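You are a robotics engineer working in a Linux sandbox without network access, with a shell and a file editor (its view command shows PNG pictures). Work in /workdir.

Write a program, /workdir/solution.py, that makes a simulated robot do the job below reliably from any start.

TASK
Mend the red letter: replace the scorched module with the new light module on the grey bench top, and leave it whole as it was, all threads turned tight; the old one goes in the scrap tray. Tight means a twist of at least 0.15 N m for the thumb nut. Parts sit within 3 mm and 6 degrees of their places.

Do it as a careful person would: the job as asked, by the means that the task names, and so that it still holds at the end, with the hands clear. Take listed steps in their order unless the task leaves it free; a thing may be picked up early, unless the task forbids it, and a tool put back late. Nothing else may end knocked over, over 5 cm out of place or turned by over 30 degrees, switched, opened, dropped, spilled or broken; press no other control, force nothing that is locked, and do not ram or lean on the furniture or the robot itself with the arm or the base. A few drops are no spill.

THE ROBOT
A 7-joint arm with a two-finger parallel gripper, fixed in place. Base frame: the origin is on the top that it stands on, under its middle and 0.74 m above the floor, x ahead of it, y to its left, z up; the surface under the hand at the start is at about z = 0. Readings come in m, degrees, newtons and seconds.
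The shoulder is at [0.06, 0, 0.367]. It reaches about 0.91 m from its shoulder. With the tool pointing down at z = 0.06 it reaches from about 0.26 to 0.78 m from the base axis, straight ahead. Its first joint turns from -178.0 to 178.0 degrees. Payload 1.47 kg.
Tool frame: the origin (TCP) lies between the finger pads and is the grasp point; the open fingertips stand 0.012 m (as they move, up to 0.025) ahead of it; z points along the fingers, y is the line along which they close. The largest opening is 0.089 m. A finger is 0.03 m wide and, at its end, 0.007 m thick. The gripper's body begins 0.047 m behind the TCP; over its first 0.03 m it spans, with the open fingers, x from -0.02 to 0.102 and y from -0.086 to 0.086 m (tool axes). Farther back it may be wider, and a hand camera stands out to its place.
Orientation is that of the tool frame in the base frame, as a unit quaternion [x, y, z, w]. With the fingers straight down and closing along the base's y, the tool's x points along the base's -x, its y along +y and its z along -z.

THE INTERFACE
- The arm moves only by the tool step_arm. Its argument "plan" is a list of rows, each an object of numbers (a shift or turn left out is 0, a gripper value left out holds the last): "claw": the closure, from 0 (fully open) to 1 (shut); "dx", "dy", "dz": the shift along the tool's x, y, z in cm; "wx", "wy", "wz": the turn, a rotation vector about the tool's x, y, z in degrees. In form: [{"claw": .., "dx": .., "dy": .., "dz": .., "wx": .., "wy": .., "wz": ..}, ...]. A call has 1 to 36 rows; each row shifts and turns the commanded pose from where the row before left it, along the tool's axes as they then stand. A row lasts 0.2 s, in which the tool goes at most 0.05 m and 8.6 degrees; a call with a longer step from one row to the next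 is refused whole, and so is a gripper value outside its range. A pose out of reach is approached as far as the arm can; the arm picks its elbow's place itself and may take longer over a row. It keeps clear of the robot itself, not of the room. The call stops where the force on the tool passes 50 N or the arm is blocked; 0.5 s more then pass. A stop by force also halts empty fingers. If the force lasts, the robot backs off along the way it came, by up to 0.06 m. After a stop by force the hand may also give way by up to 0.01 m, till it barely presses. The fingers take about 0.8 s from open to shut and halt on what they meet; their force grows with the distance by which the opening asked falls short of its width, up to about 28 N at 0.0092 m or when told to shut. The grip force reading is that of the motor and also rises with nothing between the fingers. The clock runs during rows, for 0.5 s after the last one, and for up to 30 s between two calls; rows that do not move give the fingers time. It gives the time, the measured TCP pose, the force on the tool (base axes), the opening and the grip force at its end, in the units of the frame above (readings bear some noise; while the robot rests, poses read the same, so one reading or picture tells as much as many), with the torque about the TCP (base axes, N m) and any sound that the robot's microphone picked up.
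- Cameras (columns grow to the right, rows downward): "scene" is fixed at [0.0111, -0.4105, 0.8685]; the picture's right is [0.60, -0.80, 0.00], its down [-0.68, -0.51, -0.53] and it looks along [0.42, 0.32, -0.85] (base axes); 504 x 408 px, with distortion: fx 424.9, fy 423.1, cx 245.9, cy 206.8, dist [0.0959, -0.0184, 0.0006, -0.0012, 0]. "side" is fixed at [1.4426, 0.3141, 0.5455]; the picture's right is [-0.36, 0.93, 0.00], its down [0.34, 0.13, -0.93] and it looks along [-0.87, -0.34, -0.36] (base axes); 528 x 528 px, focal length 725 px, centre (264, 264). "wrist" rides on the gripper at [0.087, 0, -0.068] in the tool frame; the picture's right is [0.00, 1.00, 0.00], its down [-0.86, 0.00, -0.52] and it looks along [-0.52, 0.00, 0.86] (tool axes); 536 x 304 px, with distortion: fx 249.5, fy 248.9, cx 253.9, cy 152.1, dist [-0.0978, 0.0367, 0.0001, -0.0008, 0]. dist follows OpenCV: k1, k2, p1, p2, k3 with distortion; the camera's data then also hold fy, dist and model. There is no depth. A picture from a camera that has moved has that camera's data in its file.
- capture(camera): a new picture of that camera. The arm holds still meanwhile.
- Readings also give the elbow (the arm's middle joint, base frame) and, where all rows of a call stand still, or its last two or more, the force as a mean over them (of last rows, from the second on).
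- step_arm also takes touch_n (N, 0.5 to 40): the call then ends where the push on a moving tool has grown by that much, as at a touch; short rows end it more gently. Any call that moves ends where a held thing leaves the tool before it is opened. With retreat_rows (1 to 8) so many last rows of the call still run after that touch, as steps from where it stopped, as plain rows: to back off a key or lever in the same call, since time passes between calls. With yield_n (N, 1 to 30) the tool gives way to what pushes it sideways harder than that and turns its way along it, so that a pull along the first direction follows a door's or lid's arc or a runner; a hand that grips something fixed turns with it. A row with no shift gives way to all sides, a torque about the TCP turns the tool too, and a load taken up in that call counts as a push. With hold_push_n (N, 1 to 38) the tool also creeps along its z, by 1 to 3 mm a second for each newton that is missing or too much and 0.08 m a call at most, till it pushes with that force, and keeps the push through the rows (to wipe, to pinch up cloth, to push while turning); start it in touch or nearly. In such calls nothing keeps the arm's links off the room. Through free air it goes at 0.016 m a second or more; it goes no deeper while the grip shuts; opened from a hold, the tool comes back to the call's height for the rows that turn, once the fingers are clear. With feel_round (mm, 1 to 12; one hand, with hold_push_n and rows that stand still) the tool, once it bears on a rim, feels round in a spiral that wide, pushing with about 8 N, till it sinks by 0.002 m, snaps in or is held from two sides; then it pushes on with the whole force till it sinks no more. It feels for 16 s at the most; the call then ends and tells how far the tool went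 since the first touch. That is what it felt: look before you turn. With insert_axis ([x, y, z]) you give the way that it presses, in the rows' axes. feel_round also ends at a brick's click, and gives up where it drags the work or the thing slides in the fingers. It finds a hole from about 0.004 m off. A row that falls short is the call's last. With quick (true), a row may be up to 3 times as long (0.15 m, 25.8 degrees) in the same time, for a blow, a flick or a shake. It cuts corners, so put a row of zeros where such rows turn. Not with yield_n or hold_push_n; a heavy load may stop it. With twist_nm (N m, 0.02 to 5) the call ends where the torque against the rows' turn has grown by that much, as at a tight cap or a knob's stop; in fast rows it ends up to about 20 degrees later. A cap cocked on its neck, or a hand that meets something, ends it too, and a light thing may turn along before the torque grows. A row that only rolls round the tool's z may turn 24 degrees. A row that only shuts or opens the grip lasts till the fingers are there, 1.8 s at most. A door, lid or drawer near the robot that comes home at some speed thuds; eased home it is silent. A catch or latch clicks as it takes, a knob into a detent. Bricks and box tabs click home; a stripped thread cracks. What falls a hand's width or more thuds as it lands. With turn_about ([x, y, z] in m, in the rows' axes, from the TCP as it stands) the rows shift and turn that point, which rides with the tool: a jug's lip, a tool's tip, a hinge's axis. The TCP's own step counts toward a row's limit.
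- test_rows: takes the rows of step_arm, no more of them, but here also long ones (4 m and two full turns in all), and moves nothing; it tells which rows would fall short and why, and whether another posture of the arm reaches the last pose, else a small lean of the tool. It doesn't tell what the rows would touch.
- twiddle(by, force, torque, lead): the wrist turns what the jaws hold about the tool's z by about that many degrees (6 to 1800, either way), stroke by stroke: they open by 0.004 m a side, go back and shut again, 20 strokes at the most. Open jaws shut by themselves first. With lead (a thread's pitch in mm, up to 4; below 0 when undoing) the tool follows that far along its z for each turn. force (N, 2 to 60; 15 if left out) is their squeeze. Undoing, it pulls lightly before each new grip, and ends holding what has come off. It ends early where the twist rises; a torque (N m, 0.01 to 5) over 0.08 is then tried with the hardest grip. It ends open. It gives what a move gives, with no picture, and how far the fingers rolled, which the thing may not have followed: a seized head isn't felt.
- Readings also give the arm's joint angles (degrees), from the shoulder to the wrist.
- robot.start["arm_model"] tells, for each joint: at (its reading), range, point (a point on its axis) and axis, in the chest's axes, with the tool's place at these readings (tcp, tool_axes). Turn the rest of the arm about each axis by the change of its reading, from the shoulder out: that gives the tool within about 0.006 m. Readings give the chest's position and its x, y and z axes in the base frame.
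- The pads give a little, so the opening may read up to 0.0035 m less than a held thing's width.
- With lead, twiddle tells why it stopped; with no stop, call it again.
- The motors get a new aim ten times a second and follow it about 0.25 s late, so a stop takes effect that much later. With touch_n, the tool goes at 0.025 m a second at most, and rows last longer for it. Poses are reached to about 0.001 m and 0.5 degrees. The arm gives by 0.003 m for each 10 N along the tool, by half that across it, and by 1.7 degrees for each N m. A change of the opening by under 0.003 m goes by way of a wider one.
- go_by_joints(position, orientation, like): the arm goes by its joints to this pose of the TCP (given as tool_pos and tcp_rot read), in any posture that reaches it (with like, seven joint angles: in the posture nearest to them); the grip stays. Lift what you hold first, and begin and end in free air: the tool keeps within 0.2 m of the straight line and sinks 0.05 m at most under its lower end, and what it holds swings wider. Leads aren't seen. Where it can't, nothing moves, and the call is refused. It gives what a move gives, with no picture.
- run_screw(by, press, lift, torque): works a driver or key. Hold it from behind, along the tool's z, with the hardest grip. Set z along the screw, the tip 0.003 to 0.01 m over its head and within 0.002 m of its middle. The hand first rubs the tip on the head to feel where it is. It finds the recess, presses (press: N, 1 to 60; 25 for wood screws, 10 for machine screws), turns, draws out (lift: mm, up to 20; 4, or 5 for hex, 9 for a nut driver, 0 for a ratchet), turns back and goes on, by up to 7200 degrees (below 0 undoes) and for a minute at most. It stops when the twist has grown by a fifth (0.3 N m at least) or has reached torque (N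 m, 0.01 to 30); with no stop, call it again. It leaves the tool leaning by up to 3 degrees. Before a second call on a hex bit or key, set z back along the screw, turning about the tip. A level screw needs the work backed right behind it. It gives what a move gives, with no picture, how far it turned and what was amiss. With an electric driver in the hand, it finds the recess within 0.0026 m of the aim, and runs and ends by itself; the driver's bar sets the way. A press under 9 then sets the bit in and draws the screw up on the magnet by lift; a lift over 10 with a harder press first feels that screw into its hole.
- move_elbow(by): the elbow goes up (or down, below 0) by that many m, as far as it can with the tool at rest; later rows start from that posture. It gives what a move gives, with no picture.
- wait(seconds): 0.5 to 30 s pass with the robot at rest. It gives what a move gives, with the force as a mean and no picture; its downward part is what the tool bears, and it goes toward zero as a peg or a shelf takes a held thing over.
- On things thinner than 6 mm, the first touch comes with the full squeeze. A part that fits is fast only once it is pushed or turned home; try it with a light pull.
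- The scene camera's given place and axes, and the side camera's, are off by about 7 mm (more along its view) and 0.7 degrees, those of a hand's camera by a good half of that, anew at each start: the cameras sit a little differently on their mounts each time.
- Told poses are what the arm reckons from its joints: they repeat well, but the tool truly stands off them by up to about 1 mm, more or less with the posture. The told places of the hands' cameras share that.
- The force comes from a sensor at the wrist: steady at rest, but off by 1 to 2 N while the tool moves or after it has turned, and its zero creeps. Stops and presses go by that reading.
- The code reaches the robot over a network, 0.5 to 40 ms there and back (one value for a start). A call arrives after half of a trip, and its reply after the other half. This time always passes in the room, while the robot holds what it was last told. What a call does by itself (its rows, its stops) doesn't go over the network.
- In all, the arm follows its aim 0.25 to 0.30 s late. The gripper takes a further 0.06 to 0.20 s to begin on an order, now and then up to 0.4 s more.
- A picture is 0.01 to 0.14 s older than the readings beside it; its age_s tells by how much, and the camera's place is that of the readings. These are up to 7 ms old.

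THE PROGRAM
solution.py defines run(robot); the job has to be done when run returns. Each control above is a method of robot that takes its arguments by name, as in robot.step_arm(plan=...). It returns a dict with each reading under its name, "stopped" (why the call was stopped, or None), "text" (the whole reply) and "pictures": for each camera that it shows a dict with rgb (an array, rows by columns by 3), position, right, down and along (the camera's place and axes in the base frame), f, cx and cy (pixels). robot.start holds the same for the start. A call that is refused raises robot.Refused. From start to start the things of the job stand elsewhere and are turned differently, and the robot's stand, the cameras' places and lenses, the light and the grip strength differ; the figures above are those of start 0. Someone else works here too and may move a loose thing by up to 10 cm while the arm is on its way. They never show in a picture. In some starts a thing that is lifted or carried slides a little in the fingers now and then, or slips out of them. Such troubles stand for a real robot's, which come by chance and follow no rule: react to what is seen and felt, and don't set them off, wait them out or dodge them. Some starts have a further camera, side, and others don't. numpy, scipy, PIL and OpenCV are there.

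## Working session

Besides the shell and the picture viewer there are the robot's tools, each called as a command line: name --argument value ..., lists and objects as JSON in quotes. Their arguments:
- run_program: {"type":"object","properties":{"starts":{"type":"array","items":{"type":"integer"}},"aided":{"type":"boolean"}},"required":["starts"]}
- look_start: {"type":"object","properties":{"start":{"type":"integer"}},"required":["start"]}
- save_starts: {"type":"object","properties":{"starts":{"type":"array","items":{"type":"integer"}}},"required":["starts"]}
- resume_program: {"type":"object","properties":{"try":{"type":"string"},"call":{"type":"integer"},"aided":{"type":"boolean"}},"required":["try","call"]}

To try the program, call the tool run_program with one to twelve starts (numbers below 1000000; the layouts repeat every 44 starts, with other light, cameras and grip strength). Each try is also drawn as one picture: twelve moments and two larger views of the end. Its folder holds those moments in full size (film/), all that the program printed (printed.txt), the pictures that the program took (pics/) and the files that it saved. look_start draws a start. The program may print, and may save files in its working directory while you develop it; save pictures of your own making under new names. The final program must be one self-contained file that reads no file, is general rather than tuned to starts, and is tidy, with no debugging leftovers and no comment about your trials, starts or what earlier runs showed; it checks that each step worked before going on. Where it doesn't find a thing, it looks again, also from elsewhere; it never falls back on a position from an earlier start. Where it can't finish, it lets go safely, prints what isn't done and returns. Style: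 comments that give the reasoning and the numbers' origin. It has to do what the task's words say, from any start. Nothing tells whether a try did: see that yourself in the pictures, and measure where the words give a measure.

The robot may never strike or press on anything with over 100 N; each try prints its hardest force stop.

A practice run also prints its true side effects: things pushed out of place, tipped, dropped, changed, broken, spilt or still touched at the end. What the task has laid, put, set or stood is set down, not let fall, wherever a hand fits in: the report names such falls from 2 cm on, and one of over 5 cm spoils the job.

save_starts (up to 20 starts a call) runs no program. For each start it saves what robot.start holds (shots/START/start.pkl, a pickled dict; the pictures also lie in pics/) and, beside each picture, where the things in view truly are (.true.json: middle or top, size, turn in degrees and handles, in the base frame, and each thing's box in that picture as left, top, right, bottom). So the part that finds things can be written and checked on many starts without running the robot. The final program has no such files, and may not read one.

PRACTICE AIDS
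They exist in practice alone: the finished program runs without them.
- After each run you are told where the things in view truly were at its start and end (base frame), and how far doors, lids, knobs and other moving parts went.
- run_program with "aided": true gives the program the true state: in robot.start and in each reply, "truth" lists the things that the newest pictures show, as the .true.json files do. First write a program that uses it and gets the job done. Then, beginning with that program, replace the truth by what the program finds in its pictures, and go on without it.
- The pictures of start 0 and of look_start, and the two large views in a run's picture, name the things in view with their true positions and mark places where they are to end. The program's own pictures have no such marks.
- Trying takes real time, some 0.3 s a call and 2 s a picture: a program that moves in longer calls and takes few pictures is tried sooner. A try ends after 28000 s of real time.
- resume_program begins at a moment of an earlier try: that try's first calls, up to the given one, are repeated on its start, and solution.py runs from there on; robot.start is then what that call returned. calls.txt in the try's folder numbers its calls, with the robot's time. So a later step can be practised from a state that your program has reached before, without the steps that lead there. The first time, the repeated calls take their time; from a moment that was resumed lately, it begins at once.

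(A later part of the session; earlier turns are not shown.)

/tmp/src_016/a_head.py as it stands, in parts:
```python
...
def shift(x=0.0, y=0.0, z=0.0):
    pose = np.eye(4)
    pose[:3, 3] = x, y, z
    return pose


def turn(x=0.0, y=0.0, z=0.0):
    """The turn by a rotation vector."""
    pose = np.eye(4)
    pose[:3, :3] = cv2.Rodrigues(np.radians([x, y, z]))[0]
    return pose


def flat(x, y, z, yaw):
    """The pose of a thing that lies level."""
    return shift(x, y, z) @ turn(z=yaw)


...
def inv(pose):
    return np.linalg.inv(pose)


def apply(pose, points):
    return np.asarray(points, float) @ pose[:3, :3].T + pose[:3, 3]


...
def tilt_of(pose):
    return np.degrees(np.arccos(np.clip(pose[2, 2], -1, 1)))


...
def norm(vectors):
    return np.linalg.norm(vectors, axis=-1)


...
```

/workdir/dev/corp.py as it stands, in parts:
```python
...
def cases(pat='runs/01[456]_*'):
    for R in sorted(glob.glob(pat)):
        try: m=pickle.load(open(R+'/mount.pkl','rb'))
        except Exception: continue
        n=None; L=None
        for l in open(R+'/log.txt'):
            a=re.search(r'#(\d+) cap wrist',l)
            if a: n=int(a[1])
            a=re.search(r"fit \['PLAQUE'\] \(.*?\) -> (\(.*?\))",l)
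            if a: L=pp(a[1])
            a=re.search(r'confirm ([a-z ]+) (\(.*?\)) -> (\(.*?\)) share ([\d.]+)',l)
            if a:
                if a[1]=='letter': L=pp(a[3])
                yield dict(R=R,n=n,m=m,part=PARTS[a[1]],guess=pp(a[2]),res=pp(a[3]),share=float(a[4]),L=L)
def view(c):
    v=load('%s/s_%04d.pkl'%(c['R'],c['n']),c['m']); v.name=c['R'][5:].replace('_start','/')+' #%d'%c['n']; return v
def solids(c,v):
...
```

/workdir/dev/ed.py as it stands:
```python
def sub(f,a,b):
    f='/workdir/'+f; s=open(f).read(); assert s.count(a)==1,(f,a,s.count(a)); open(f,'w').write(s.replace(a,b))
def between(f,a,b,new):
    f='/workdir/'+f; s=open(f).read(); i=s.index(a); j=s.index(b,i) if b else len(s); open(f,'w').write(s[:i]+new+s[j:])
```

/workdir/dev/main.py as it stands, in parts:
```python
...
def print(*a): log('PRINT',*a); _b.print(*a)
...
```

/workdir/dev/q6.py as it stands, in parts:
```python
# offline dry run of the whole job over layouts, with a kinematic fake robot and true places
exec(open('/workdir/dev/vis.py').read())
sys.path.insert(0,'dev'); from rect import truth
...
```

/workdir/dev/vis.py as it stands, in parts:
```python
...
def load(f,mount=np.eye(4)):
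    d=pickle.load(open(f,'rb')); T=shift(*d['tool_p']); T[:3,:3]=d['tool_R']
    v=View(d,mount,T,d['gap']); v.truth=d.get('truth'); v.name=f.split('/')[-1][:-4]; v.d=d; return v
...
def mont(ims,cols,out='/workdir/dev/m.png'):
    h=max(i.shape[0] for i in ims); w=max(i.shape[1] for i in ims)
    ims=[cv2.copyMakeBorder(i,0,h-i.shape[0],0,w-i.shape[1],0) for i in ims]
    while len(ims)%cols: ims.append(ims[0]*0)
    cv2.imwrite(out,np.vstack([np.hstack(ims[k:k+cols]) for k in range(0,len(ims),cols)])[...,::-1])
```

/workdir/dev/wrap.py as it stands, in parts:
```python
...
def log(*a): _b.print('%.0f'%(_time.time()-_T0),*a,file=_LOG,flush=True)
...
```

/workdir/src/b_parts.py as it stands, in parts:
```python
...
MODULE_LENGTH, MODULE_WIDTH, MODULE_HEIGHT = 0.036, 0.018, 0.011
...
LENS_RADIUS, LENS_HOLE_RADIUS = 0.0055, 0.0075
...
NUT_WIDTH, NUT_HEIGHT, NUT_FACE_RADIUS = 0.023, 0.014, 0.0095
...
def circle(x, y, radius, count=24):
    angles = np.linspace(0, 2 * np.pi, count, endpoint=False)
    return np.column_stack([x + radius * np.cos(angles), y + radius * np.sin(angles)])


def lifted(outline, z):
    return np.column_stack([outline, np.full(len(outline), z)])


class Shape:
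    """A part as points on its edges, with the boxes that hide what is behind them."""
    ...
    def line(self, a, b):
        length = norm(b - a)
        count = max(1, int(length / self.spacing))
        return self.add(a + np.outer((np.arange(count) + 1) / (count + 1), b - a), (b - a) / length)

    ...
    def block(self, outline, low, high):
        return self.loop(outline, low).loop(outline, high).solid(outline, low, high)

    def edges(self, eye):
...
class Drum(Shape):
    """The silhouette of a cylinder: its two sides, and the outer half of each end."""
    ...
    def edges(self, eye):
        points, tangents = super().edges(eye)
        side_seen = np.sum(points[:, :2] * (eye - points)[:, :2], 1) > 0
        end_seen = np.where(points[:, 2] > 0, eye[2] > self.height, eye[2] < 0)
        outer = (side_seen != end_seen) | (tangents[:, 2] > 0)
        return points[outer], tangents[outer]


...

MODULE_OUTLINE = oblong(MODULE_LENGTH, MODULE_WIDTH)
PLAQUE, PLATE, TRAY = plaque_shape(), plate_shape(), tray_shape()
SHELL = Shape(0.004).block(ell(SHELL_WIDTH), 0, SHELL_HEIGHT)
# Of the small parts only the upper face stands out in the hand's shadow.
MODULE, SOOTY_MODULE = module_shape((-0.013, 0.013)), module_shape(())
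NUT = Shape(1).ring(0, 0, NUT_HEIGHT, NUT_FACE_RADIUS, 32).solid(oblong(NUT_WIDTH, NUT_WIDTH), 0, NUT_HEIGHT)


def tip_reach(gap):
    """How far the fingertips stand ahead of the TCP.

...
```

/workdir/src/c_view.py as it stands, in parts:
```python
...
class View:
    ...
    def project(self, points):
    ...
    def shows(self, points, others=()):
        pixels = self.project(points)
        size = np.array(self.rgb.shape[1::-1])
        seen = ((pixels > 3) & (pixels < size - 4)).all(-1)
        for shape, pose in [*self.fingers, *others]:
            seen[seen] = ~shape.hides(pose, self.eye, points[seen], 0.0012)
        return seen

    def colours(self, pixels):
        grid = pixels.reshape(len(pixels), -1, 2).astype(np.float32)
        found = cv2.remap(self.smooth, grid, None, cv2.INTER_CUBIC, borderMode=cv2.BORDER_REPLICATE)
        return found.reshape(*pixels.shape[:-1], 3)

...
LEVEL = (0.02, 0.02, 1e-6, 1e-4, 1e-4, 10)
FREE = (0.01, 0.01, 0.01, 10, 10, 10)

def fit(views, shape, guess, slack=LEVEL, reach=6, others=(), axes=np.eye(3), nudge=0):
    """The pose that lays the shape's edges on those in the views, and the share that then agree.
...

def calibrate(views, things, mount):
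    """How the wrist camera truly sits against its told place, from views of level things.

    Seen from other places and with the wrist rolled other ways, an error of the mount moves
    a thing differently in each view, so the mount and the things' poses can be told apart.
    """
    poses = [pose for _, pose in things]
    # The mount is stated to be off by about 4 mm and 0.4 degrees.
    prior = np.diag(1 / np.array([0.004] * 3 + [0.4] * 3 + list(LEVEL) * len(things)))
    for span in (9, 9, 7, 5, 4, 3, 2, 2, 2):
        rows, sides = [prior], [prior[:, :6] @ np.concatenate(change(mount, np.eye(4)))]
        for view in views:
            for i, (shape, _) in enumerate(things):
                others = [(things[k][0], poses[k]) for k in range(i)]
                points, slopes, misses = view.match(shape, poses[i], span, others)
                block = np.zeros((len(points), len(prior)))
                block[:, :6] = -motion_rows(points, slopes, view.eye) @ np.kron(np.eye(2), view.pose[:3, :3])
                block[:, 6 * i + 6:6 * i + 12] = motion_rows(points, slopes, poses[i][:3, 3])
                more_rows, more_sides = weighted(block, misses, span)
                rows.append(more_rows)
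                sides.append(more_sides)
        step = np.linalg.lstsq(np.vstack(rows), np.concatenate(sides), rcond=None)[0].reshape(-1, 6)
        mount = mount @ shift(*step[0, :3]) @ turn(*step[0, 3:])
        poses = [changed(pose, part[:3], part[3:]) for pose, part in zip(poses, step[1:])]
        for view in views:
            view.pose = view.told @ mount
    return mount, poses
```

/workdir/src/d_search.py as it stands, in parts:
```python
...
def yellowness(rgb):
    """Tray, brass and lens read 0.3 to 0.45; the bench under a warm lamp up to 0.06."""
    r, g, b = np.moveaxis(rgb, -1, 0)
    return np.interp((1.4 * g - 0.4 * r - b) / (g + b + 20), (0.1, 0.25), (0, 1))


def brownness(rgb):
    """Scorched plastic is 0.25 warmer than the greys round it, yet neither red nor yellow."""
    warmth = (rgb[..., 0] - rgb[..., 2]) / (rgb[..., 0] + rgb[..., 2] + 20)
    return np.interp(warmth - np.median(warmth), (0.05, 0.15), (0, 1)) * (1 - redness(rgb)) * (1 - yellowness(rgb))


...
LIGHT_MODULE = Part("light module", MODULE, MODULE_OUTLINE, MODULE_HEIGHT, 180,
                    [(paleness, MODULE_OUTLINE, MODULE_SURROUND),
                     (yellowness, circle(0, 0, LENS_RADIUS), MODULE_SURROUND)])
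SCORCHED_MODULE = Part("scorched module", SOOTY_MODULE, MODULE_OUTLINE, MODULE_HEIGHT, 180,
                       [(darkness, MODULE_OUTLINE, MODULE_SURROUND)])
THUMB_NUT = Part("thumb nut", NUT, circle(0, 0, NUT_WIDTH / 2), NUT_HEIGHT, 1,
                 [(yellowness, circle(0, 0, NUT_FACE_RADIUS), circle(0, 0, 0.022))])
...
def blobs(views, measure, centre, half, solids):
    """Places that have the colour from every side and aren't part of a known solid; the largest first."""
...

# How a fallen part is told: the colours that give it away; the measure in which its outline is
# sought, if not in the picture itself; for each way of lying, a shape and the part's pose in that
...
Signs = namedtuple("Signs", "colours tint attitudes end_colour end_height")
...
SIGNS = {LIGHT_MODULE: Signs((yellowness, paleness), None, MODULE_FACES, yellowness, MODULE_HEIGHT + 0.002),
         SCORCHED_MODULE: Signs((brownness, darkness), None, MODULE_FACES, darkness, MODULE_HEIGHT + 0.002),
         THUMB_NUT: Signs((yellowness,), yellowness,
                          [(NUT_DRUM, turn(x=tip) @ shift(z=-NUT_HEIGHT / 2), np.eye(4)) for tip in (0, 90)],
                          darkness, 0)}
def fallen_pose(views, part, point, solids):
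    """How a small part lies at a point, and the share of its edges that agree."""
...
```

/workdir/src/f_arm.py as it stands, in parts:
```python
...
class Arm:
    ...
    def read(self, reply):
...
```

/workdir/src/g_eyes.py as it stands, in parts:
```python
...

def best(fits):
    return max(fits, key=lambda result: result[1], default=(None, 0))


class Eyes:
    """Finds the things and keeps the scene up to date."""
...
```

```bash
cd /workdir && cat > dev/cases.py <<'E'
exec(open('/workdir/dev/vis.py').read())
import os
def cases(part=None,runs='021'):
    for f in sorted(glob.glob('/workdir/runs/%s_*/case_*.pkl'%runs)):
        c=pickle.load(open(f,'rb')); d=os.path.dirname(f)
        if part and c['part']!=part: continue
        m=pickle.load(open(d+'/mount.pkl','rb')); n0,n1,n2=c['n']
        g=lambda a,b:[load(d+'/s_%04d.pkl'%k,m) for k in range(a+1,b+1) if os.path.exists(d+'/s_%04d.pkl'%k)]
        c['far'],c['close']=g(n0,n1),g(n1,n2); c['name']=d.split('start')[-1]+'/%d'%n0
        c['solids']=[(globals()[n],p) for n,p in c['solids']]
        c['c']=np.array(c['truth']['centre']); c['tilt']=c['truth']['tilt']
        yield c
def crop(v,c,size=56,sc=3,txt=''):
    p=v.project(c[None])[0]
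    im=cv2.resize(cv2.getRectSubPix(v.rgb.astype(np.uint8),(size,size),(float(p[0]),float(p[1]))),None,fx=sc,fy=sc,interpolation=cv2.INTER_CUBIC)
    cv2.putText(im,txt,(2,11),0,0.4,(0,255,0),1); return im
E
cat > dev/n1.py <<'E'
exec(open('/workdir/dev/cases.py').read())
cs=sorted(cases('thumb nut'),key=lambda c:c['tilt'])
ims=[]
for c in cs:
    v=(c['close']+c['close'])[:4]
    ims+=[crop(x,c['c'],txt='%s t%d'%(c['name'],c['tilt'])) for x in v]
mont(ims[:48],8,'/workdir/dev/m0.png'); mont(ims[48:],8,'/workdir/dev/m1.png')
E
python dev/n1.py
```

```text
(no output)
```

View /workdir/dev/m0.png

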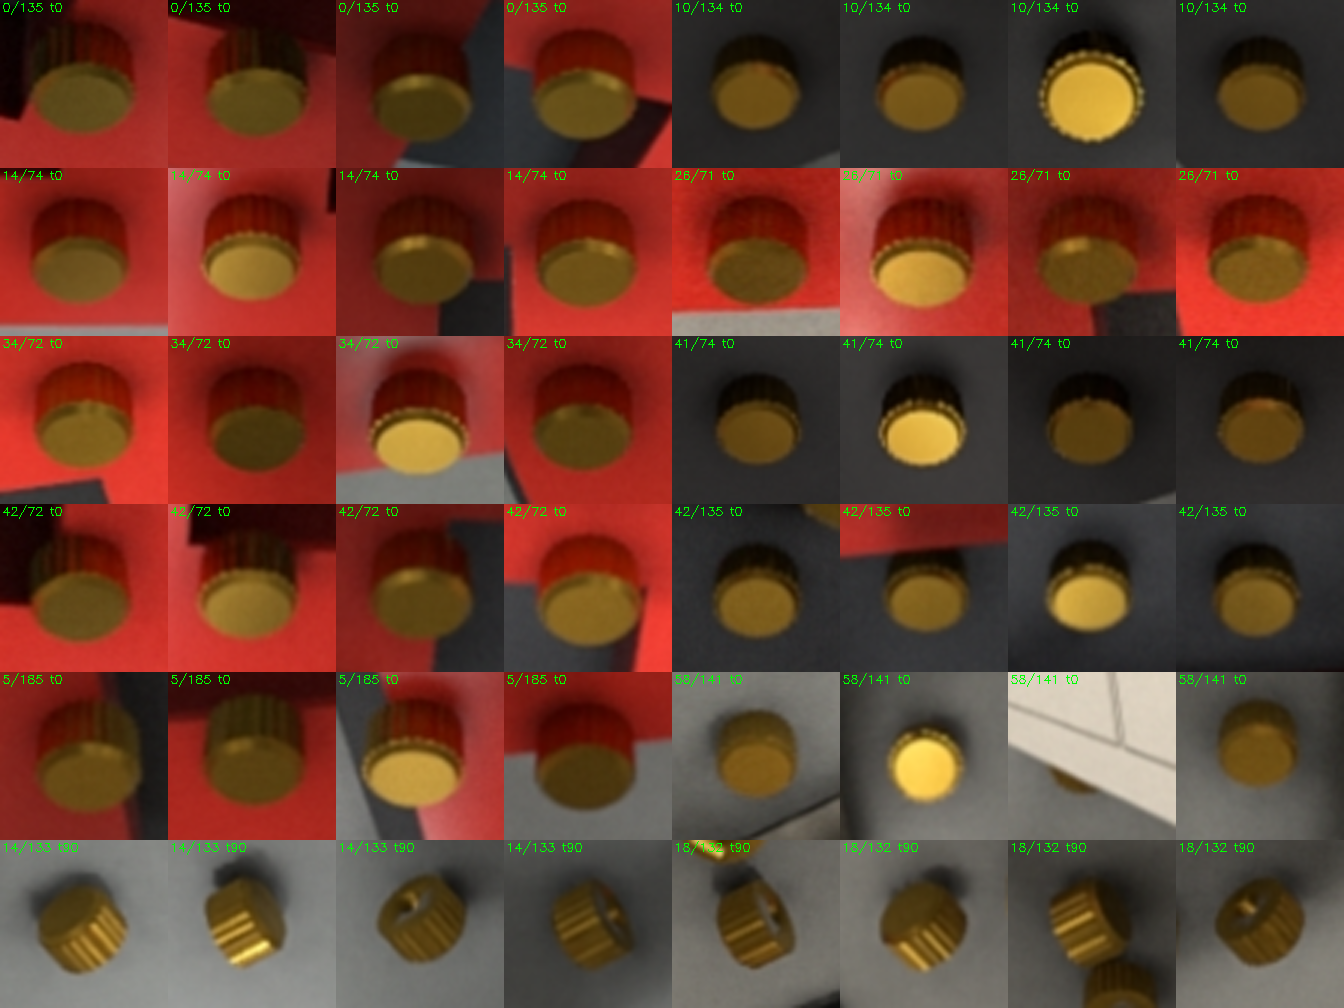

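View /workdir/dev/m1.png

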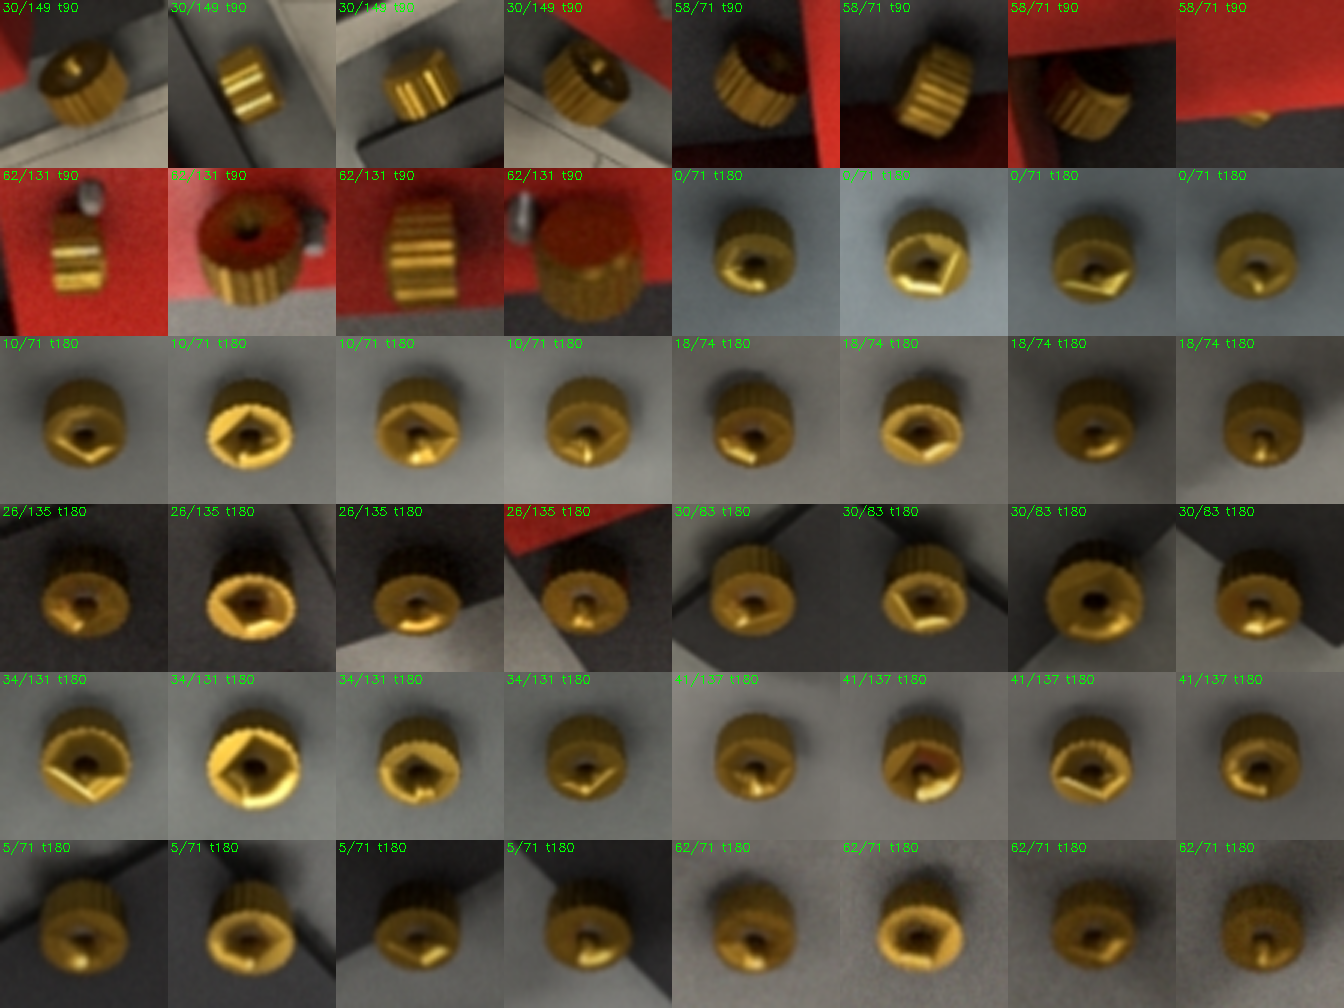

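```bash
cd /workdir && cat > dev/n2.py <<'E'
exec(open('/workdir/dev/cases.py').read())
cs=sorted(cases('thumb nut'),key=lambda c:c['tilt'])
ims=[]
def br(rgb):
    r,g,b=np.moveaxis(rgb,-1,0); return np.clip(1-(b+1)/(g+8),0,1)
for c in cs[0:20:3]+cs[12:15]+cs[19:21]:
    v=(c['close']+c['close'])[:4]
    for x in v:
        y=copy(x); y.rgb=np.repeat(255*br(x.smooth)[...,None],3,-1); ims.append(crop(y,c['c'],txt='%s t%d'%(c['name'],c['tilt'])))
mont(ims,8,'/workdir/dev/m0.png')
E
python dev/n2.py
```

```text
(no output)
```

View /workdir/dev/m0.png

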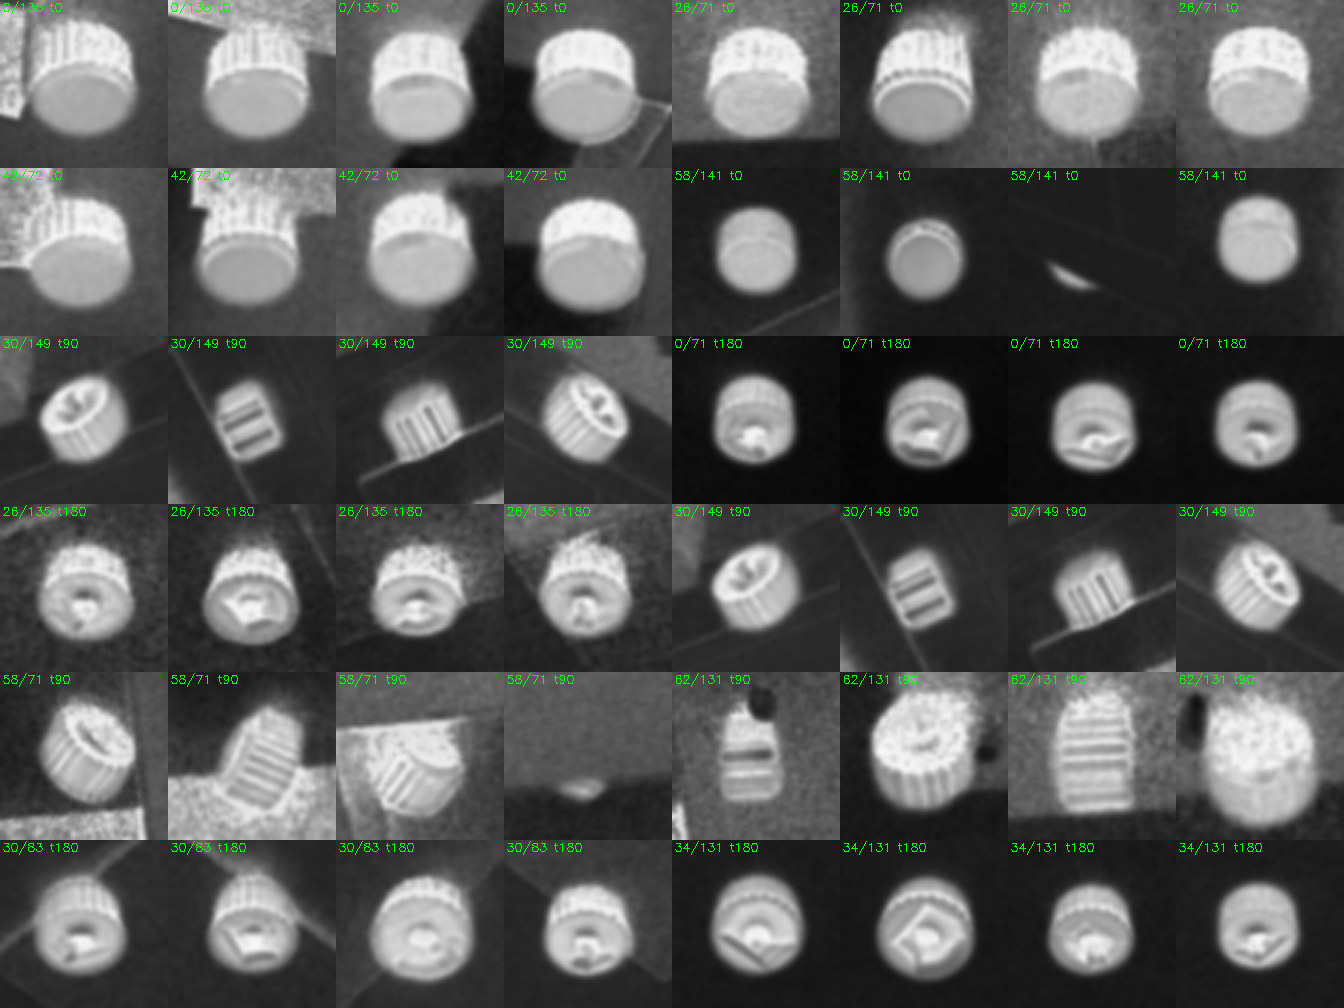

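```bash
cd /workdir && python - <<'E'
exec(open('/workdir/dev/ed.py').read())
sub('src/d_search.py','''def brownness(rgb):''','''def brassiness(rgb):
    """Brass takes the blue out of whatever it mirrors: it reads 0.7 or more, the shell's top 0.35."""
    return np.interp(1 - (rgb[..., 2] + 1) / (rgb[..., 1] + 8), (0.35, 0.7), (0, 1))


def brownness(rgb):''')
sub('src/d_search.py','THUMB_NUT: Signs((yellowness,), yellowness,','THUMB_NUT: Signs((yellowness,), brassiness,')
E
cat > dev/n3.py <<'E'
exec(open('/workdir/dev/cases.py').read())
cs=sorted(cases('thumb nut'),key=lambda c:c['tilt'])
def rough(views,pose,z,solids):
    pts=apply(pose,lifted(np.vstack([[(0,0)]]+[circle(0,0,r,8) for r in (0.0015,0.003,0.005)]),z))
    n=pose[:3,2]*(1 if z else -1); out=[]
    for v in views:
        d=v.eye-pts[0]; cs_=d@n/norm(d)
        if cs_>0.2 and v.shows(pts,solids).all():
            g=np.log(v.colours(v.project(pts)).sum(-1)+30); out.append((round(float(cs_),2),round(float(g.std()),3)))
    return out
for c in cs:
    t=time.time(); bl=blobs(c['far'],yellowness,c['point'],0.16,c['solids'])
    ds=[norm(b-c['c']) for b in bl]
    print(c['name'],'tilt',c['tilt'],'blobs',len(bl),np.round(np.array(ds[:4])*1e3),'rolled %.0f'%(norm((c['c']-c['point'])[:2])*1e3),end=' ')
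    if not bl or min(ds)>0.02: print('MISSED'); place=c['c']+(0,0,.006)
    else: place=bl[int(np.argmin(ds))]
    pose,share=fallen_pose(c['close'],THUMB_NUT,place,c['solids'])
    print((place-c['c'])*1e3,'-> err',(apply(pose,THUMB_NUT.middle)-c['c'])*1e3,'tilt %.0f share %.2f %.1fs'%(tilt_of(pose),share,time.time()-t))
    print('      open',rough(c['close'],pose,0,c['solids']),'closed',rough(c['close'],pose,NUT_HEIGHT,c['solids']))
E
OMP_NUM_THREADS=1 python dev/n3.py
```

```text
0/135 tilt 0 blobs 1 [4.] rolled 21 [-1.07 -1.82  3.16] -> err [-0.86 -0.43 -1.5 ] tilt 5 share 0.89 0.9s
      open [] closed [(0.59, 0.017), (0.67, 0.013), (0.65, 0.024), (0.56, 0.008)]
10/134 tilt 0 blobs 1 [1.] rolled 30 [0.47 0.37 0.58] -> err [ 0.25  0.42 -1.13] tilt 2 share 0.94 0.9s
      open [] closed [(0.75, 0.008), (0.76, 0.014), (0.86, 0.017), (0.72, 0.014)]
14/74 tilt 0 blobs 2 [168.   4.] rolled 19 [-0.07 -1.18  3.53] -> err [-0.36 -1.03 -1.2 ] tilt 2 share 0.97 0.9s
      open [] closed [(0.61, 0.027), (0.65, 0.044), (0.66, 0.009), (0.61, 0.008)]
26/71 tilt 0 blobs 2 [  3. 182.] rolled 26 [0.26 0.1  3.44] -> err [-0.04  0.62 -1.16] tilt 179 share 0.93 0.9s
      open [(0.6, 0.026), (0.63, 0.036), (0.62, 0.018), (0.58, 0.018)] closed []
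34/72 tilt 0 blobs 2 [199.   3.] rolled 20 [-0.41 -0.87  3.32] -> err [-0.32 -0.94 -1.67] tilt 177 share 0.92 1.1s
      open [(0.66, 0.011), (0.64, 0.016), (0.59, 0.009), (0.61, 0.011)] closed []
41/74 tilt 0 blobs 2 [197.   1.] rolled 32 [-0.11  0.67  1.16] -> err [ 0.49  0.4  -1.8 ] tilt 4 share 0.97 0.9s
      open [] closed [(0.73, 0.025), (0.78, 0.024), (0.77, 0.008), (0.71, 0.007)]
42/72 tilt 0 blobs 2 [174.   4.] rolled 23 [ 0.72 -2.04  3.52] -> err [ 0.77 -0.42 -1.36] tilt 3 share 0.77 1.0s
      open [] closed [(0.61, 0.013), (0.67, 0.041), (0.68, 0.01), (0.63, 0.012)]
42/135 tilt 0 blobs 1 [2.] rolled 26 [ 0.55 -1.04  1.21] -> err [ 0.45 -0.88 -1.85] tilt 1 share 0.77 0.9s
      open [] closed [(0.78, 0.012), (0.74, 0.024), (0.72, 0.029), (0.77, 0.028)]
5/185 tilt 0 blobs 2 [  3. 194.] rolled 23 [ 2.06 -0.75  2.1 ] -> err [ 1.02 -0.88 -1.66] tilt 175 share 0.67 0.9s
      open [(0.64, 0.013), (0.68, 0.01), (0.57, 0.006), (0.53, 0.013)] closed []
58/141 tilt 0 blobs 1 [2.] rolled 118 [-0.57  0.73 -1.83] -> err [-0.18  1.94 -1.28] tilt 167 share 0.47 0.9s
      open [(0.67, 0.012), (0.99, 0.019), (0.92, 0.011), (0.6, 0.011)] closed []
14/133 tilt 90 blobs 1 [2.] rolled 44 [ 0.19 -1.67  0.96] -> err [ 0.27 -1.8  -1.53] tilt 86 share 0.47 0.9s
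      open [(0.51, 0.026)] closed [(0.61, 0.236), (0.29, 0.223)]
18/132 tilt 90 blobs 1 [1.] rolled 103 [ 0.71 -0.55  0.69] -> err [ 0.16 -0.58 -1.03] tilt 96 share 0.49 0.9s
      open [(0.65, 0.03), (0.34, 0.036)] closed [(0.51, 0.334)]
30/149 tilt 90 blobs 2 [345.   9.] rolled 200 [7.94 4.36 0.05] -> err [ 1.69  0.45 -1.68] tilt 97 share 0.41 1.1s
      open [(0.58, 0.351)] closed []
58/71 tilt 90 blobs 4 [224.   6. 198. 242.] rolled 79 [-2.85  0.71  5.3 ] -> err [-3.19  2.38  0.23] tilt 96 share 0.62 1.0s
      open [(0.7, 0.176)] closed [(0.53, 0.166)]
62/131 tilt 90 blobs 3 [241. 248.   7.] rolled 80 [ 1.56 -1.33  6.7 ] -> err [-0.24 -1.9  -1.3 ] tilt 95 share 0.66 0.9s
      open [(0.82, 0.276)] closed [(0.67, 0.035)]
0/71 tilt 180 blobs 2 [150.   2.] rolled 18 [-1.03 -1.45  1.  ] -> err [-1.14 -0.81  1.23] tilt 88 share 0.48 1.2s
      open [(0.36, 0.219), (0.48, 0.2)] closed [(0.5, 0.224), (0.36, 0.155)]
10/71 tilt 180 blobs 2 [142.   2.] rolled 12 [0.25 0.37 1.68] -> err [0.14 0.29 1.1 ] tilt 89 share 0.54 1.1s
      open [(0.45, 0.161), (0.35, 0.127)] closed [(0.39, 0.487), (0.49, 0.306)]
18/74 tilt 180 blobs 1 [2.] rolled 16 [ 0.41 -0.98  1.33] -> err [ 0.07 -0.98 -1.02] tilt 175 share 0.53 0.9s
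      open [(0.76, 0.407), (0.78, 0.369), (0.7, 0.31), (0.68, 0.292)] closed []
26/135 tilt 180 blobs 1 [4.] rolled 33 [0.15 0.77 3.83] -> err [0.42 0.95 0.51] tilt 177 share 0.86 0.9s
      open [(0.77, 0.378), (0.71, 0.453), (0.67, 0.328), (0.72, 0.279)] closed []
30/83 tilt 180 blobs 1 [1.] rolled 68 [-0.31 -0.76  0.66] -> err [-0.7  -0.4   0.19] tilt 178 share 0.92 0.9s
      open [(0.72, 0.41), (0.73, 0.381), (0.88, 0.556), (0.75, 0.373)] closed []
34/131 tilt 180 blobs 2 [  1. 382.] rolled 158 [-0.43 -1.01  0.  ] -> err [-1.1   0.22 -0.88] tilt 172 share 0.60 0.9s
      open [(0.86, 0.5), (0.93, 0.523), (0.74, 0.435), (0.66, 0.368)] closed []
41/137 tilt 180 blobs 2 [156.   0.] rolled 90 [-0.18  0.12  0.42] -> err [-0.11  0.28  0.93] tilt 89 share 0.53 1.2s
      open [(0.33, 0.098), (0.46, 0.189)] closed [(0.5, 0.22), (0.36, 0.282)]
5/71 tilt 180 blobs 1 [3.] rolled 41 [0.6  0.47 2.55] -> err [ 0.99 -0.01 -0.7 ] tilt 175 share 0.80 0.9s
      open [(0.76, 0.35), (0.77, 0.303), (0.68, 0.281), (0.68, 0.325)] closed []
62/71 tilt 180 blobs 1 [1.] rolled 33 [ 0.25 -0.52  1.05] -> err [ 0.35 -0.77  1.01] tilt 89 share 0.54 0.9s
      open [(0.34, 0.153), (0.46, 0.103)] closed [(0.37, 0.123), (0.5, 0.425)]
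```

```bash
cd /workdir && cat > dev/n4.py <<'E'
exec(open('/workdir/dev/cases.py').read())
cs=sorted(cases('light module'),key=lambda c:c['tilt']); ims=[]
for c in cs:
    t=time.time(); place=None
    print(c['name'],'tilt',c['tilt'],'rolled %.0f'%(norm((c['c']-c['point'])[:2])*1e3),end=' ')
    for m in SIGNS[LIGHT_MODULE].colours:
        bl=blobs(c['far'],m,c['point'],0.16,c['solids']); ds=[norm(b-c['c']) for b in bl]
        print(m.__name__,len(bl),np.round(np.array(ds[:4])*1e3),end=' ')
        if place is None and bl and min(ds)<0.02: place=bl[int(np.argmin(ds))]
    if place is None: print('MISSED'); place=c['c']+(0,0,.006)
    pose,share=fallen_pose(c['close'],LIGHT_MODULE,place,c['solids'])
    print('\n     ',(place-c['c'])*1e3,'-> err',(apply(pose,(0,0,.008))-c['c'])*1e3,'tilt %.0f share %.2f %.1fs'%(tilt_of(pose),share,time.time()-t))
    box=Shape(0.003).block(MODULE_OUTLINE,0,MODULE_HEIGHT)
    for v in (c['close']*2)[:4]:
        im=crop(v,c['c'],txt='%s t%d'%(c['name'],c['tilt'])); o=v.project(c['c'][None])[0]
        for p in (v.project(apply(pose,box.points))-o+28)*3: cv2.circle(im,(int(p[0]),int(p[1])),0,(0,0,255),-1)
        ims.append(im)
mont(ims,8,'/workdir/dev/m0.png')
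E
OMP_NUM_THREADS=1 python dev/n4.py
```

```text
0/241 tilt 0 rolled 37 yellowness 1 [5.] paleness 15 [114.   2. 178. 126.] 
      [-1.11 -0.27  5.05] -> err [-0.65 -0.16 -0.11] tilt 1 share 0.99 1.3s
18/162 tilt 0 rolled 136 yellowness 1 [4.] paleness 13 [250. 317. 226. 262.] 
      [ 0.04 -0.35  4.32] -> err [ 0.19 -0.39 -0.33] tilt 0 share 1.00 1.3s
26/167 tilt 0 rolled 46 yellowness 2 [206.   4.] paleness 5 [121. 106.   1. 155.] 
      [0.77 0.73 4.17] -> err [ 0.69  0.8  -0.4 ] tilt 1 share 1.00 1.5s
30/181 tilt 0 rolled 30 yellowness 1 [4.] paleness 10 [127.   0. 167. 136.] 
      [-0.26 -0.79  4.  ] -> err [-0.39 -0.65 -0.11] tilt 1 share 1.00 1.4s
34/161 tilt 90 rolled 44 yellowness 1 [197.] paleness 1 [10.] 
      [-2.7  -2.46  9.01] -> err [-0.7  -0.74 -0.09] tilt 89 share 1.00 1.2s
5/217 tilt 90 rolled 99 yellowness 1 [71.] paleness 8 [290.   8. 225. 251.] 
      [0.37 2.17 8.05] -> err [ 0.42 -0.25 -0.2 ] tilt 90 share 1.00 1.5s
10/166 tilt 132 rolled 155 yellowness 0 [] paleness 7 [  6. 218. 137. 301.] 
      [-0.94 -5.5  -0.25] -> err [-0.69 -1.92 -1.81] tilt 10 share 0.60 1.1s
14/163 tilt 132 rolled 29 yellowness 0 [] paleness 3 [  4. 173. 161.] 
      [ 1.44 -2.38  2.76] -> err [ 0.73 -1.16  0.42] tilt 10 share 0.59 1.1s
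62/164 tilt 132 rolled 75 yellowness 0 [] paleness 14 [159.   3. 145. 171.] 
      [-0.3   1.7   1.98] -> err [1.4  0.21 0.62] tilt 7 share 0.65 1.3s
58/181 tilt 160 rolled 86 yellowness 0 [] paleness 13 [159.   6. 198.  87.] 
      [-1.78  2.64  4.97] -> err [-1.56  2.57  3.65] tilt 19 share 1.00 1.3s
42/170 tilt 180 rolled 34 yellowness 1 [233.] paleness 12 [132. 158.   6. 127.] 
      [-0.14 -1.43  5.83] -> err [-0.06 -1.39  5.48] tilt 0 share 1.00 1.3s
```

View /workdir/dev/m0.png

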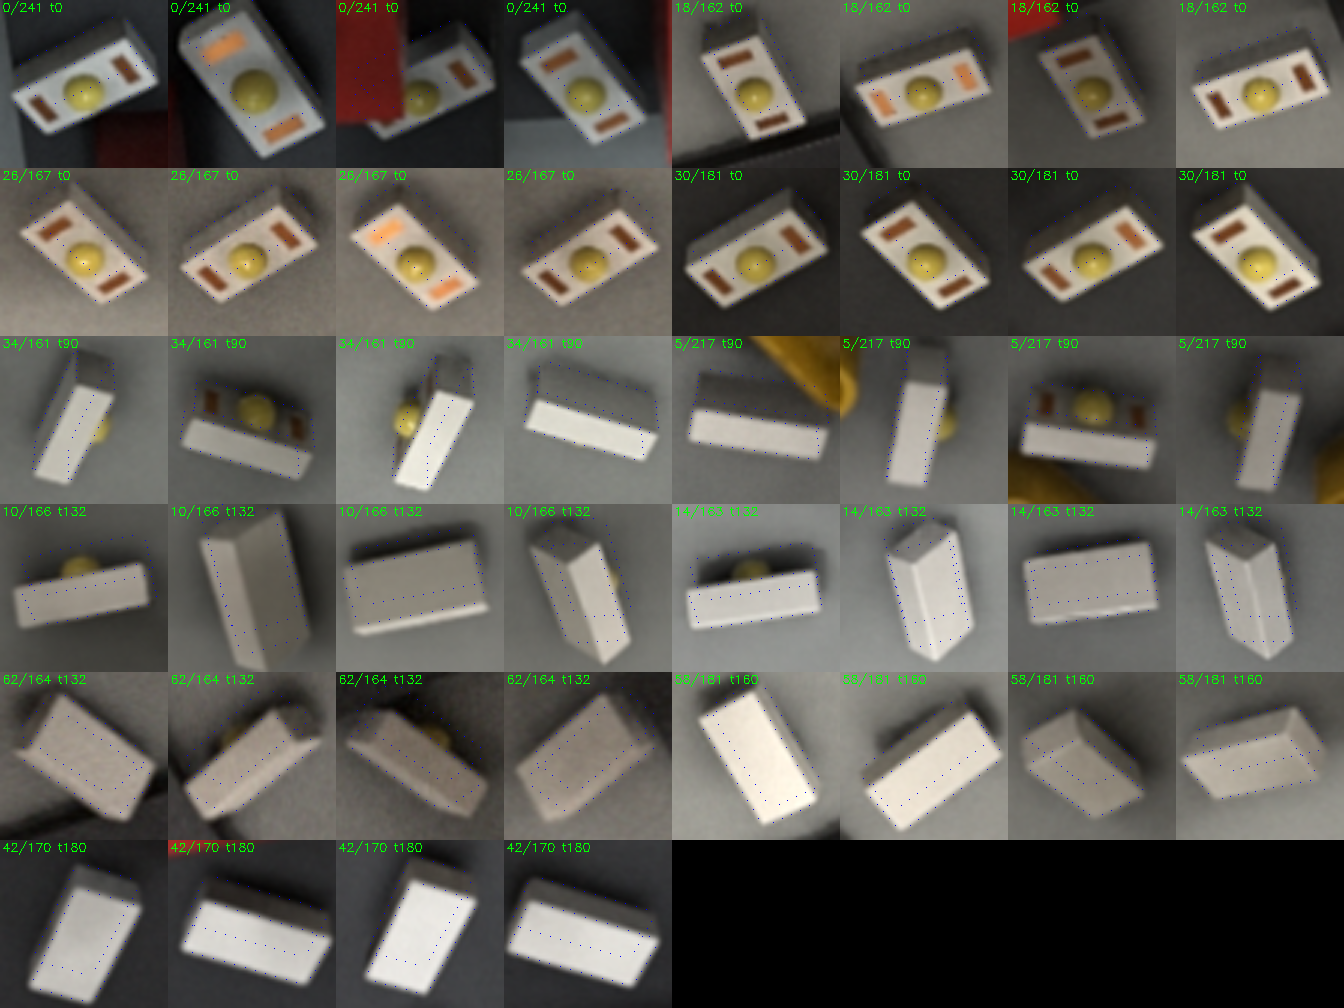

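```bash
cd /workdir && python - <<'E'
exec(open('/workdir/dev/ed.py').read())
between('src/d_search.py','# How a fallen part is told',None,'''def lying(part, point, tip, yaw):
    """A guess for a part found at that point, which is on its upper side since that catches the light."""
    return flat(*point[:2], point[2] - 0.003, yaw) @ turn(x=tip) @ shift(*-part.middle)


def both_ways_up(part, pose):
    return pose, pose @ shift(*part.middle) @ turn(x=180) @ shift(*-part.middle)


def fallen_module(views, point, solids):
    """How a module lies at a point, and the share of its edges that agree."""
    def lens_shown(pose):
        lens = apply(pose, [(0, 0, MODULE_HEIGHT + LENS_RADIUS / 2)])
        return sum(yellowness(view.colours(view.project(lens)))[0] - 0.3 for view in views
                   if view.shows(lens, [*solids, (MODULE_BOX, pose)])[0])

    pose, share = best(fit(views, MODULE_BOX, lying(LIGHT_MODULE, point, tip, yaw), FREE, 10, solids)
                       for tip in (0, 45, 90, 135) for yaw in range(0, 180, 30))
    return max(both_ways_up(LIGHT_MODULE, pose), key=lens_shown), share


def fallen_nut(views, point, solids):
    """How a nut lies at a point, and how clearly its outline there parts brass from the rest."""
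    def brass(pose, beyond):
        drum, pose = Drum(NUT_WIDTH / 2 + beyond, NUT_HEIGHT + 2 * beyond), pose @ shift(z=-beyond)
        outlines = [apply(pose, drum.edges(apply(inv(pose), view.eye))[0]) for view in views]
        shown = np.concatenate([brassiness(view.colours(view.project(points)))[view.shows(points, solids)]
                                for view, points in zip(views, outlines)])
        return shown.sum() / max(len(shown), 30)

    def bore_shown(pose):
        # Over the open end the brightness varies by more than 20 %, over the closed one by less than 5 %.
        end = apply(pose, lifted(np.vstack([circle(0, 0, radius, 8) for radius in (0.001, 0.003, 0.005)]), 0))
        facing = [view for view in views if view.shows(end, solids).all()
                  and (end[0] - view.eye) @ pose[:3, 2] > 0.25 * norm(end[0] - view.eye)]
        return sum(np.log(view.colours(view.project(end)).sum(-1) + 30).std() - 0.12 for view in facing)

    tinted, fits = [view.tinted(brassiness) for view in views], []
    for tip, yaw in [(0, 0)] + [(90, yaw) for yaw in range(0, 180, 30)]:
        # It stands on an end or lies on its side, unless leaning on something fits clearly better.
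        for slack, doubt in ((UNTILTED, 0), (FREE, 0.08)):
            pose, _ = fit(tinted, NUT_DRUM, lying(THUMB_NUT, point, tip, yaw), slack, 10, solids)
            fits.append((pose, brass(pose, -0.002) - brass(pose, 0.001) - doubt))
    pose, share = best(fits)
    return max(both_ways_up(THUMB_NUT, pose), key=bore_shown), share


# The colours that give a fallen part away, and how its pose is then found.
SIGNS = {LIGHT_MODULE: ((yellowness, paleness), fallen_module),
         SCORCHED_MODULE: ((brownness, darkness), fallen_module),
         THUMB_NUT: ((yellowness,), fallen_nut)}


''')
sub('src/c_view.py','FREE = (0.01','UNTILTED = (0.01, 0.01, 0.01, 1e-4, 1e-4, 10)\nFREE = (0.01')
sub('src/g_eyes.py','''def best(fits):
    return max(fits, key=lambda result: result[1], default=(None, 0))


''','')
sub('src/c_view.py','''def calibrate(views''','''def best(fits):
    return max(fits, key=lambda result: result[1], default=(None, 0))


def calibrate(views''')
sub('src/b_parts.py','''

MODULE_OUTLINE = ''','''

def module_box():
    """All twelve edges, for a module that may lie any way up."""
    shape = Shape(0.002).block(MODULE_OUTLINE, 0, MODULE_HEIGHT)
    for foot, top in zip(lifted(MODULE_OUTLINE, 0), lifted(MODULE_OUTLINE, MODULE_HEIGHT)):
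        shape.line(foot, top)
    return shape


MODULE_OUTLINE = ''')
sub('src/b_parts.py','''0, NUT_HEIGHT)


def tip_reach''','''0, NUT_HEIGHT)
MODULE_BOX, NUT_DRUM = module_box(), Drum(NUT_WIDTH / 2, NUT_HEIGHT)


def tip_reach''')
E
cat > dev/n3.py <<'E'
exec(open('/workdir/dev/cases.py').read())
cs=sorted(cases('thumb nut'),key=lambda c:c['tilt'])
for c in cs:
    t=time.time(); bl=blobs(c['far'],yellowness,c['point'],0.16,c['solids'])
    ds=[norm(b-c['c']) for b in bl]
    place=bl[int(np.argmin(ds))]
    print('%-7s'%c['name'],'tilt %3d'%c['tilt'],end=' ')
    for k in ('close','far'):
        pose,share=fallen_nut(c[k],place,c['solids'])
        print(k,(apply(pose,THUMB_NUT.middle)-c['c'])*1e3,'tilt %.0f ax %.0f share %.2f'%(tilt_of(pose),np.degrees(np.arctan2(pose[1,2],pose[0,2])),share),end=' | ')
    print('false',[round(fallen_nut(c['far'],b,c['solids'])[1],2) for b in bl if b is not place],'%.1fs'%(time.time()-t))
E
sed -i 's/SIGNS\[LIGHT_MODULE\].colours/SIGNS[LIGHT_MODULE][0]/; s/fallen_pose(c\[.close.\],LIGHT_MODULE,/fallen_module(c["close"],/' dev/n4.py
OMP_NUM_THREADS=1 python dev/n3.py & OMP_NUM_THREADS=1 python dev/n4.py > /tmp/n4.txt; wait; cat /tmp/n4.txt
```

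```text
0/135   tilt   0 close [-0.82 -0.45 -1.47] tilt 0 ax -4 share 0.84 | far [-1.25 -0.1  -1.46] tilt 0 ax 121 share 0.78 | false [] 1.5s
10/134  tilt   0 close [ 0.22  0.44 -1.17] tilt 0 ax 131 share 0.96 | far [ 0.35  0.48 -1.2 ] tilt 0 ax 51 share 0.89 | false [] 1.5s
14/74   tilt   0 close [-0.36 -1.06 -1.22] tilt 0 ax -74 share 0.91 | far [-0.06 -1.12 -0.44] tilt 0 ax -60 share 0.88 | false [np.float64(0.14)] 2.1s
26/71   tilt   0 close [-0.08  0.65 -1.2 ] tilt 0 ax -120 share 0.88 | far [ 0.    0.31 -0.5 ] tilt 0 ax 75 share 0.87 | false [np.float64(0.19)] 2.0s
34/72   tilt   0 close [-0.33 -0.9  -1.7 ] tilt 0 ax -57 share 0.87 | far [-0.44 -0.91 -0.56] tilt 0 ax 116 share 0.89 | false [np.float64(0.02)] 2.3s
41/74   tilt   0 close [ 0.51  0.37 -1.87] tilt 0 ax -76 share 0.95 | far [ 0.12  0.29 -1.47] tilt 0 ax 29 share 0.91 | false [np.float64(0.15)] 2.1s
42/72   tilt   0 close [ 0.7  -0.39 -1.32] tilt 0 ax -2 share 0.79 | far [ 0.77 -0.82 -0.38] tilt 0 ax -107 share 0.76 | false [np.float64(0.11)] 2.2s
42/135  tilt   0 close [ 0.47 -0.87 -1.8 ] tilt 0 ax 156 share 0.93 | far [ 0.55 -1.22 -0.36] tilt 0 ax 69 share 0.78 | false [] 1.5s
5/185   tilt   0 close [ 1.   -0.87 -1.73] tilt 0 ax 6 share 0.87 | far [ 0.36 -0.95 -2.74] tilt 0 ax -3 share 0.80 | false [np.float64(0.03)] 2.0s
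58/141  tilt   0 close [-0.03  1.19 -2.15] tilt 0 ax -156 share 0.60 | far [-0.36  0.47 -2.26] tilt 90 ax 29 share 0.73 | false [] 1.5s
14/133  tilt  90 close [ 0.25 -1.8  -1.72] tilt 90 ax 158 share 0.77 | far [ 0.11 -1.56 -2.86] tilt 90 ax 161 share 0.68 | false [] 1.5s
18/132  tilt  90 close [ 0.22 -0.58 -1.13] tilt 90 ax -96 share 0.87 | far [ 0.31 -0.11 -1.56] tilt 90 ax -96 share 0.75 | false [] 1.5s
30/149  tilt  90 close [ 2.3   0.83 -2.86] tilt 101 ax -1 share 0.39 | far [ 0.95 -4.21 -2.09] tilt 90 ax -32 share 0.03 | false [np.float64(0.04)] 2.2s
58/71   tilt  90 close [-2.31  1.35  0.58] tilt 90 ax 27 share 0.62 | far [-1.65  1.61  1.51] tilt 90 ax 152 share 0.72 | false [np.float64(0.18), np.float64(0.14), np.float64(0.11)] 3.4s
62/131  tilt  90 close [-0.22 -1.32 -1.03] tilt 90 ax 88 share 0.69 | far [ 1.02 -1.67  1.53] tilt 90 ax -105 share 0.63 | false [np.float64(0.37), np.float64(0.11)] 2.6s
0/71    tilt 180 close [-1.01 -0.84  1.33] tilt 90 ax 58 share 0.81 | far [-1.31 -1.37  2.16] tilt 90 ax 59 share 0.61 | false [np.float64(0.01)] 2.3s
10/71   tilt 180 close [0.19 0.32 1.23] tilt 90 ax 58 share 0.87 | far [0.25 0.49 0.98] tilt 90 ax 63 share 0.68 | false [np.float64(0.01)] 2.3s
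18/74   tilt 180 close [ 0.43 -1.29  0.9 ] tilt 90 ax 122 share 0.86 | far [ 0.29 -1.32  1.96] tilt 90 ax 92 share 0.72 | false [] 1.4s
26/135  tilt 180 close [0.39 0.69 0.36] tilt 180 ax -15 share 0.86 | far [0.23 0.57 3.49] tilt 180 ax -147 share 0.64 | false [] 1.4s
30/83   tilt 180 close [-0.66 -0.49  0.13] tilt 180 ax 94 share 0.88 | far [-0.09 -0.7   1.2 ] tilt 90 ax -121 share 0.70 | false [] 1.4s
34/131  tilt 180 close [-0.43 -0.27  1.35] tilt 90 ax 156 share 0.83 | far [-0.5  -0.91  0.42] tilt 90 ax -150 share 0.79 | false [np.float64(0.24)] 2.0s
41/137  tilt 180 close [-0.21  0.25  1.07] tilt 90 ax 61 share 0.83 | far [0.08 0.57 0.2 ] tilt 90 ax 115 share 0.68 | false [np.float64(0.02)] 2.3s
5/71    tilt 180 close [ 0.85 -0.25 -0.94] tilt 180 ax -19 share 0.86 | far [1.12 0.34 3.14] tilt 90 ax 85 share 0.69 | false [] 1.4s
62/71   tilt 180 close [ 0.3  -0.84  0.97] tilt 90 ax -0 share 0.87 | far [ 0.37 -0.28  1.14] tilt 90 ax -93 share 0.71 | false [] 1.5s
0/241 tilt 0 rolled 37 yellowness 1 [5.] paleness 15 [114.   2. 178. 126.] 
      [-1.11 -0.27  5.05] -> err [-0.65 -0.11 -0.1 ] tilt 0 share 0.93 2.1s
18/162 tilt 0 rolled 136 yellowness 1 [4.] paleness 13 [250. 317. 226. 262.] 
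      [ 0.04 -0.35  4.32] -> err [ 0.14 -0.39 -0.19] tilt 0 share 0.86 2.0s
26/167 tilt 0 rolled 46 yellowness 2 [206.   4.] paleness 5 [121. 106.   1. 155.] 
      [0.77 0.73 4.17] -> err [ 0.58  0.78 -0.25] tilt 2 share 0.84 2.1s
30/181 tilt 0 rolled 30 yellowness 1 [4.] paleness 10 [127.   0. 167. 136.] 
      [-0.26 -0.79  4.  ] -> err [-0.4  -0.65 -0.11] tilt 1 share 0.90 2.0s
34/161 tilt 90 rolled 44 yellowness 1 [197.] paleness 1 [10.] 
      [-2.7  -2.46  9.01] -> err [-0.71 -0.69  0.01] tilt 89 share 0.80 1.8s
5/217 tilt 90 rolled 99 yellowness 1 [71.] paleness 8 [290.   8. 225. 251.] 
      [0.37 2.17 8.05] -> err [ 0.53 -0.46 -0.06] tilt 89 share 0.80 2.2s
10/166 tilt 132 rolled 155 yellowness 0 [] paleness 7 [  6. 218. 137. 301.] 
      [-0.94 -5.5  -0.25] -> err [ 0.35 -0.13  0.15] tilt 131 share 0.86 1.8s
14/163 tilt 132 rolled 29 yellowness 0 [] paleness 3 [  4. 173. 161.] 
      [ 1.44 -2.38  2.76] -> err [ 0.2  -0.89  0.3 ] tilt 133 share 0.87 1.8s
62/164 tilt 132 rolled 75 yellowness 0 [] paleness 14 [159.   3. 145. 171.] 
      [-0.3   1.7   1.98] -> err [ 0.14 -0.7   0.01] tilt 133 share 0.82 2.1s
58/181 tilt 160 rolled 86 yellowness 0 [] paleness 13 [159.   6. 198.  87.] 
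      [-1.78  2.64  4.97] -> err [-0.11  2.61 -0.9 ] tilt 161 share 0.85 2.0s
42/170 tilt 180 rolled 34 yellowness 1 [233.] paleness 12 [132. 158.   6. 127.] 
      [-0.14 -1.43  5.83] -> err [-0.11 -1.49  0.64] tilt 180 share 0.87 2.0s
```

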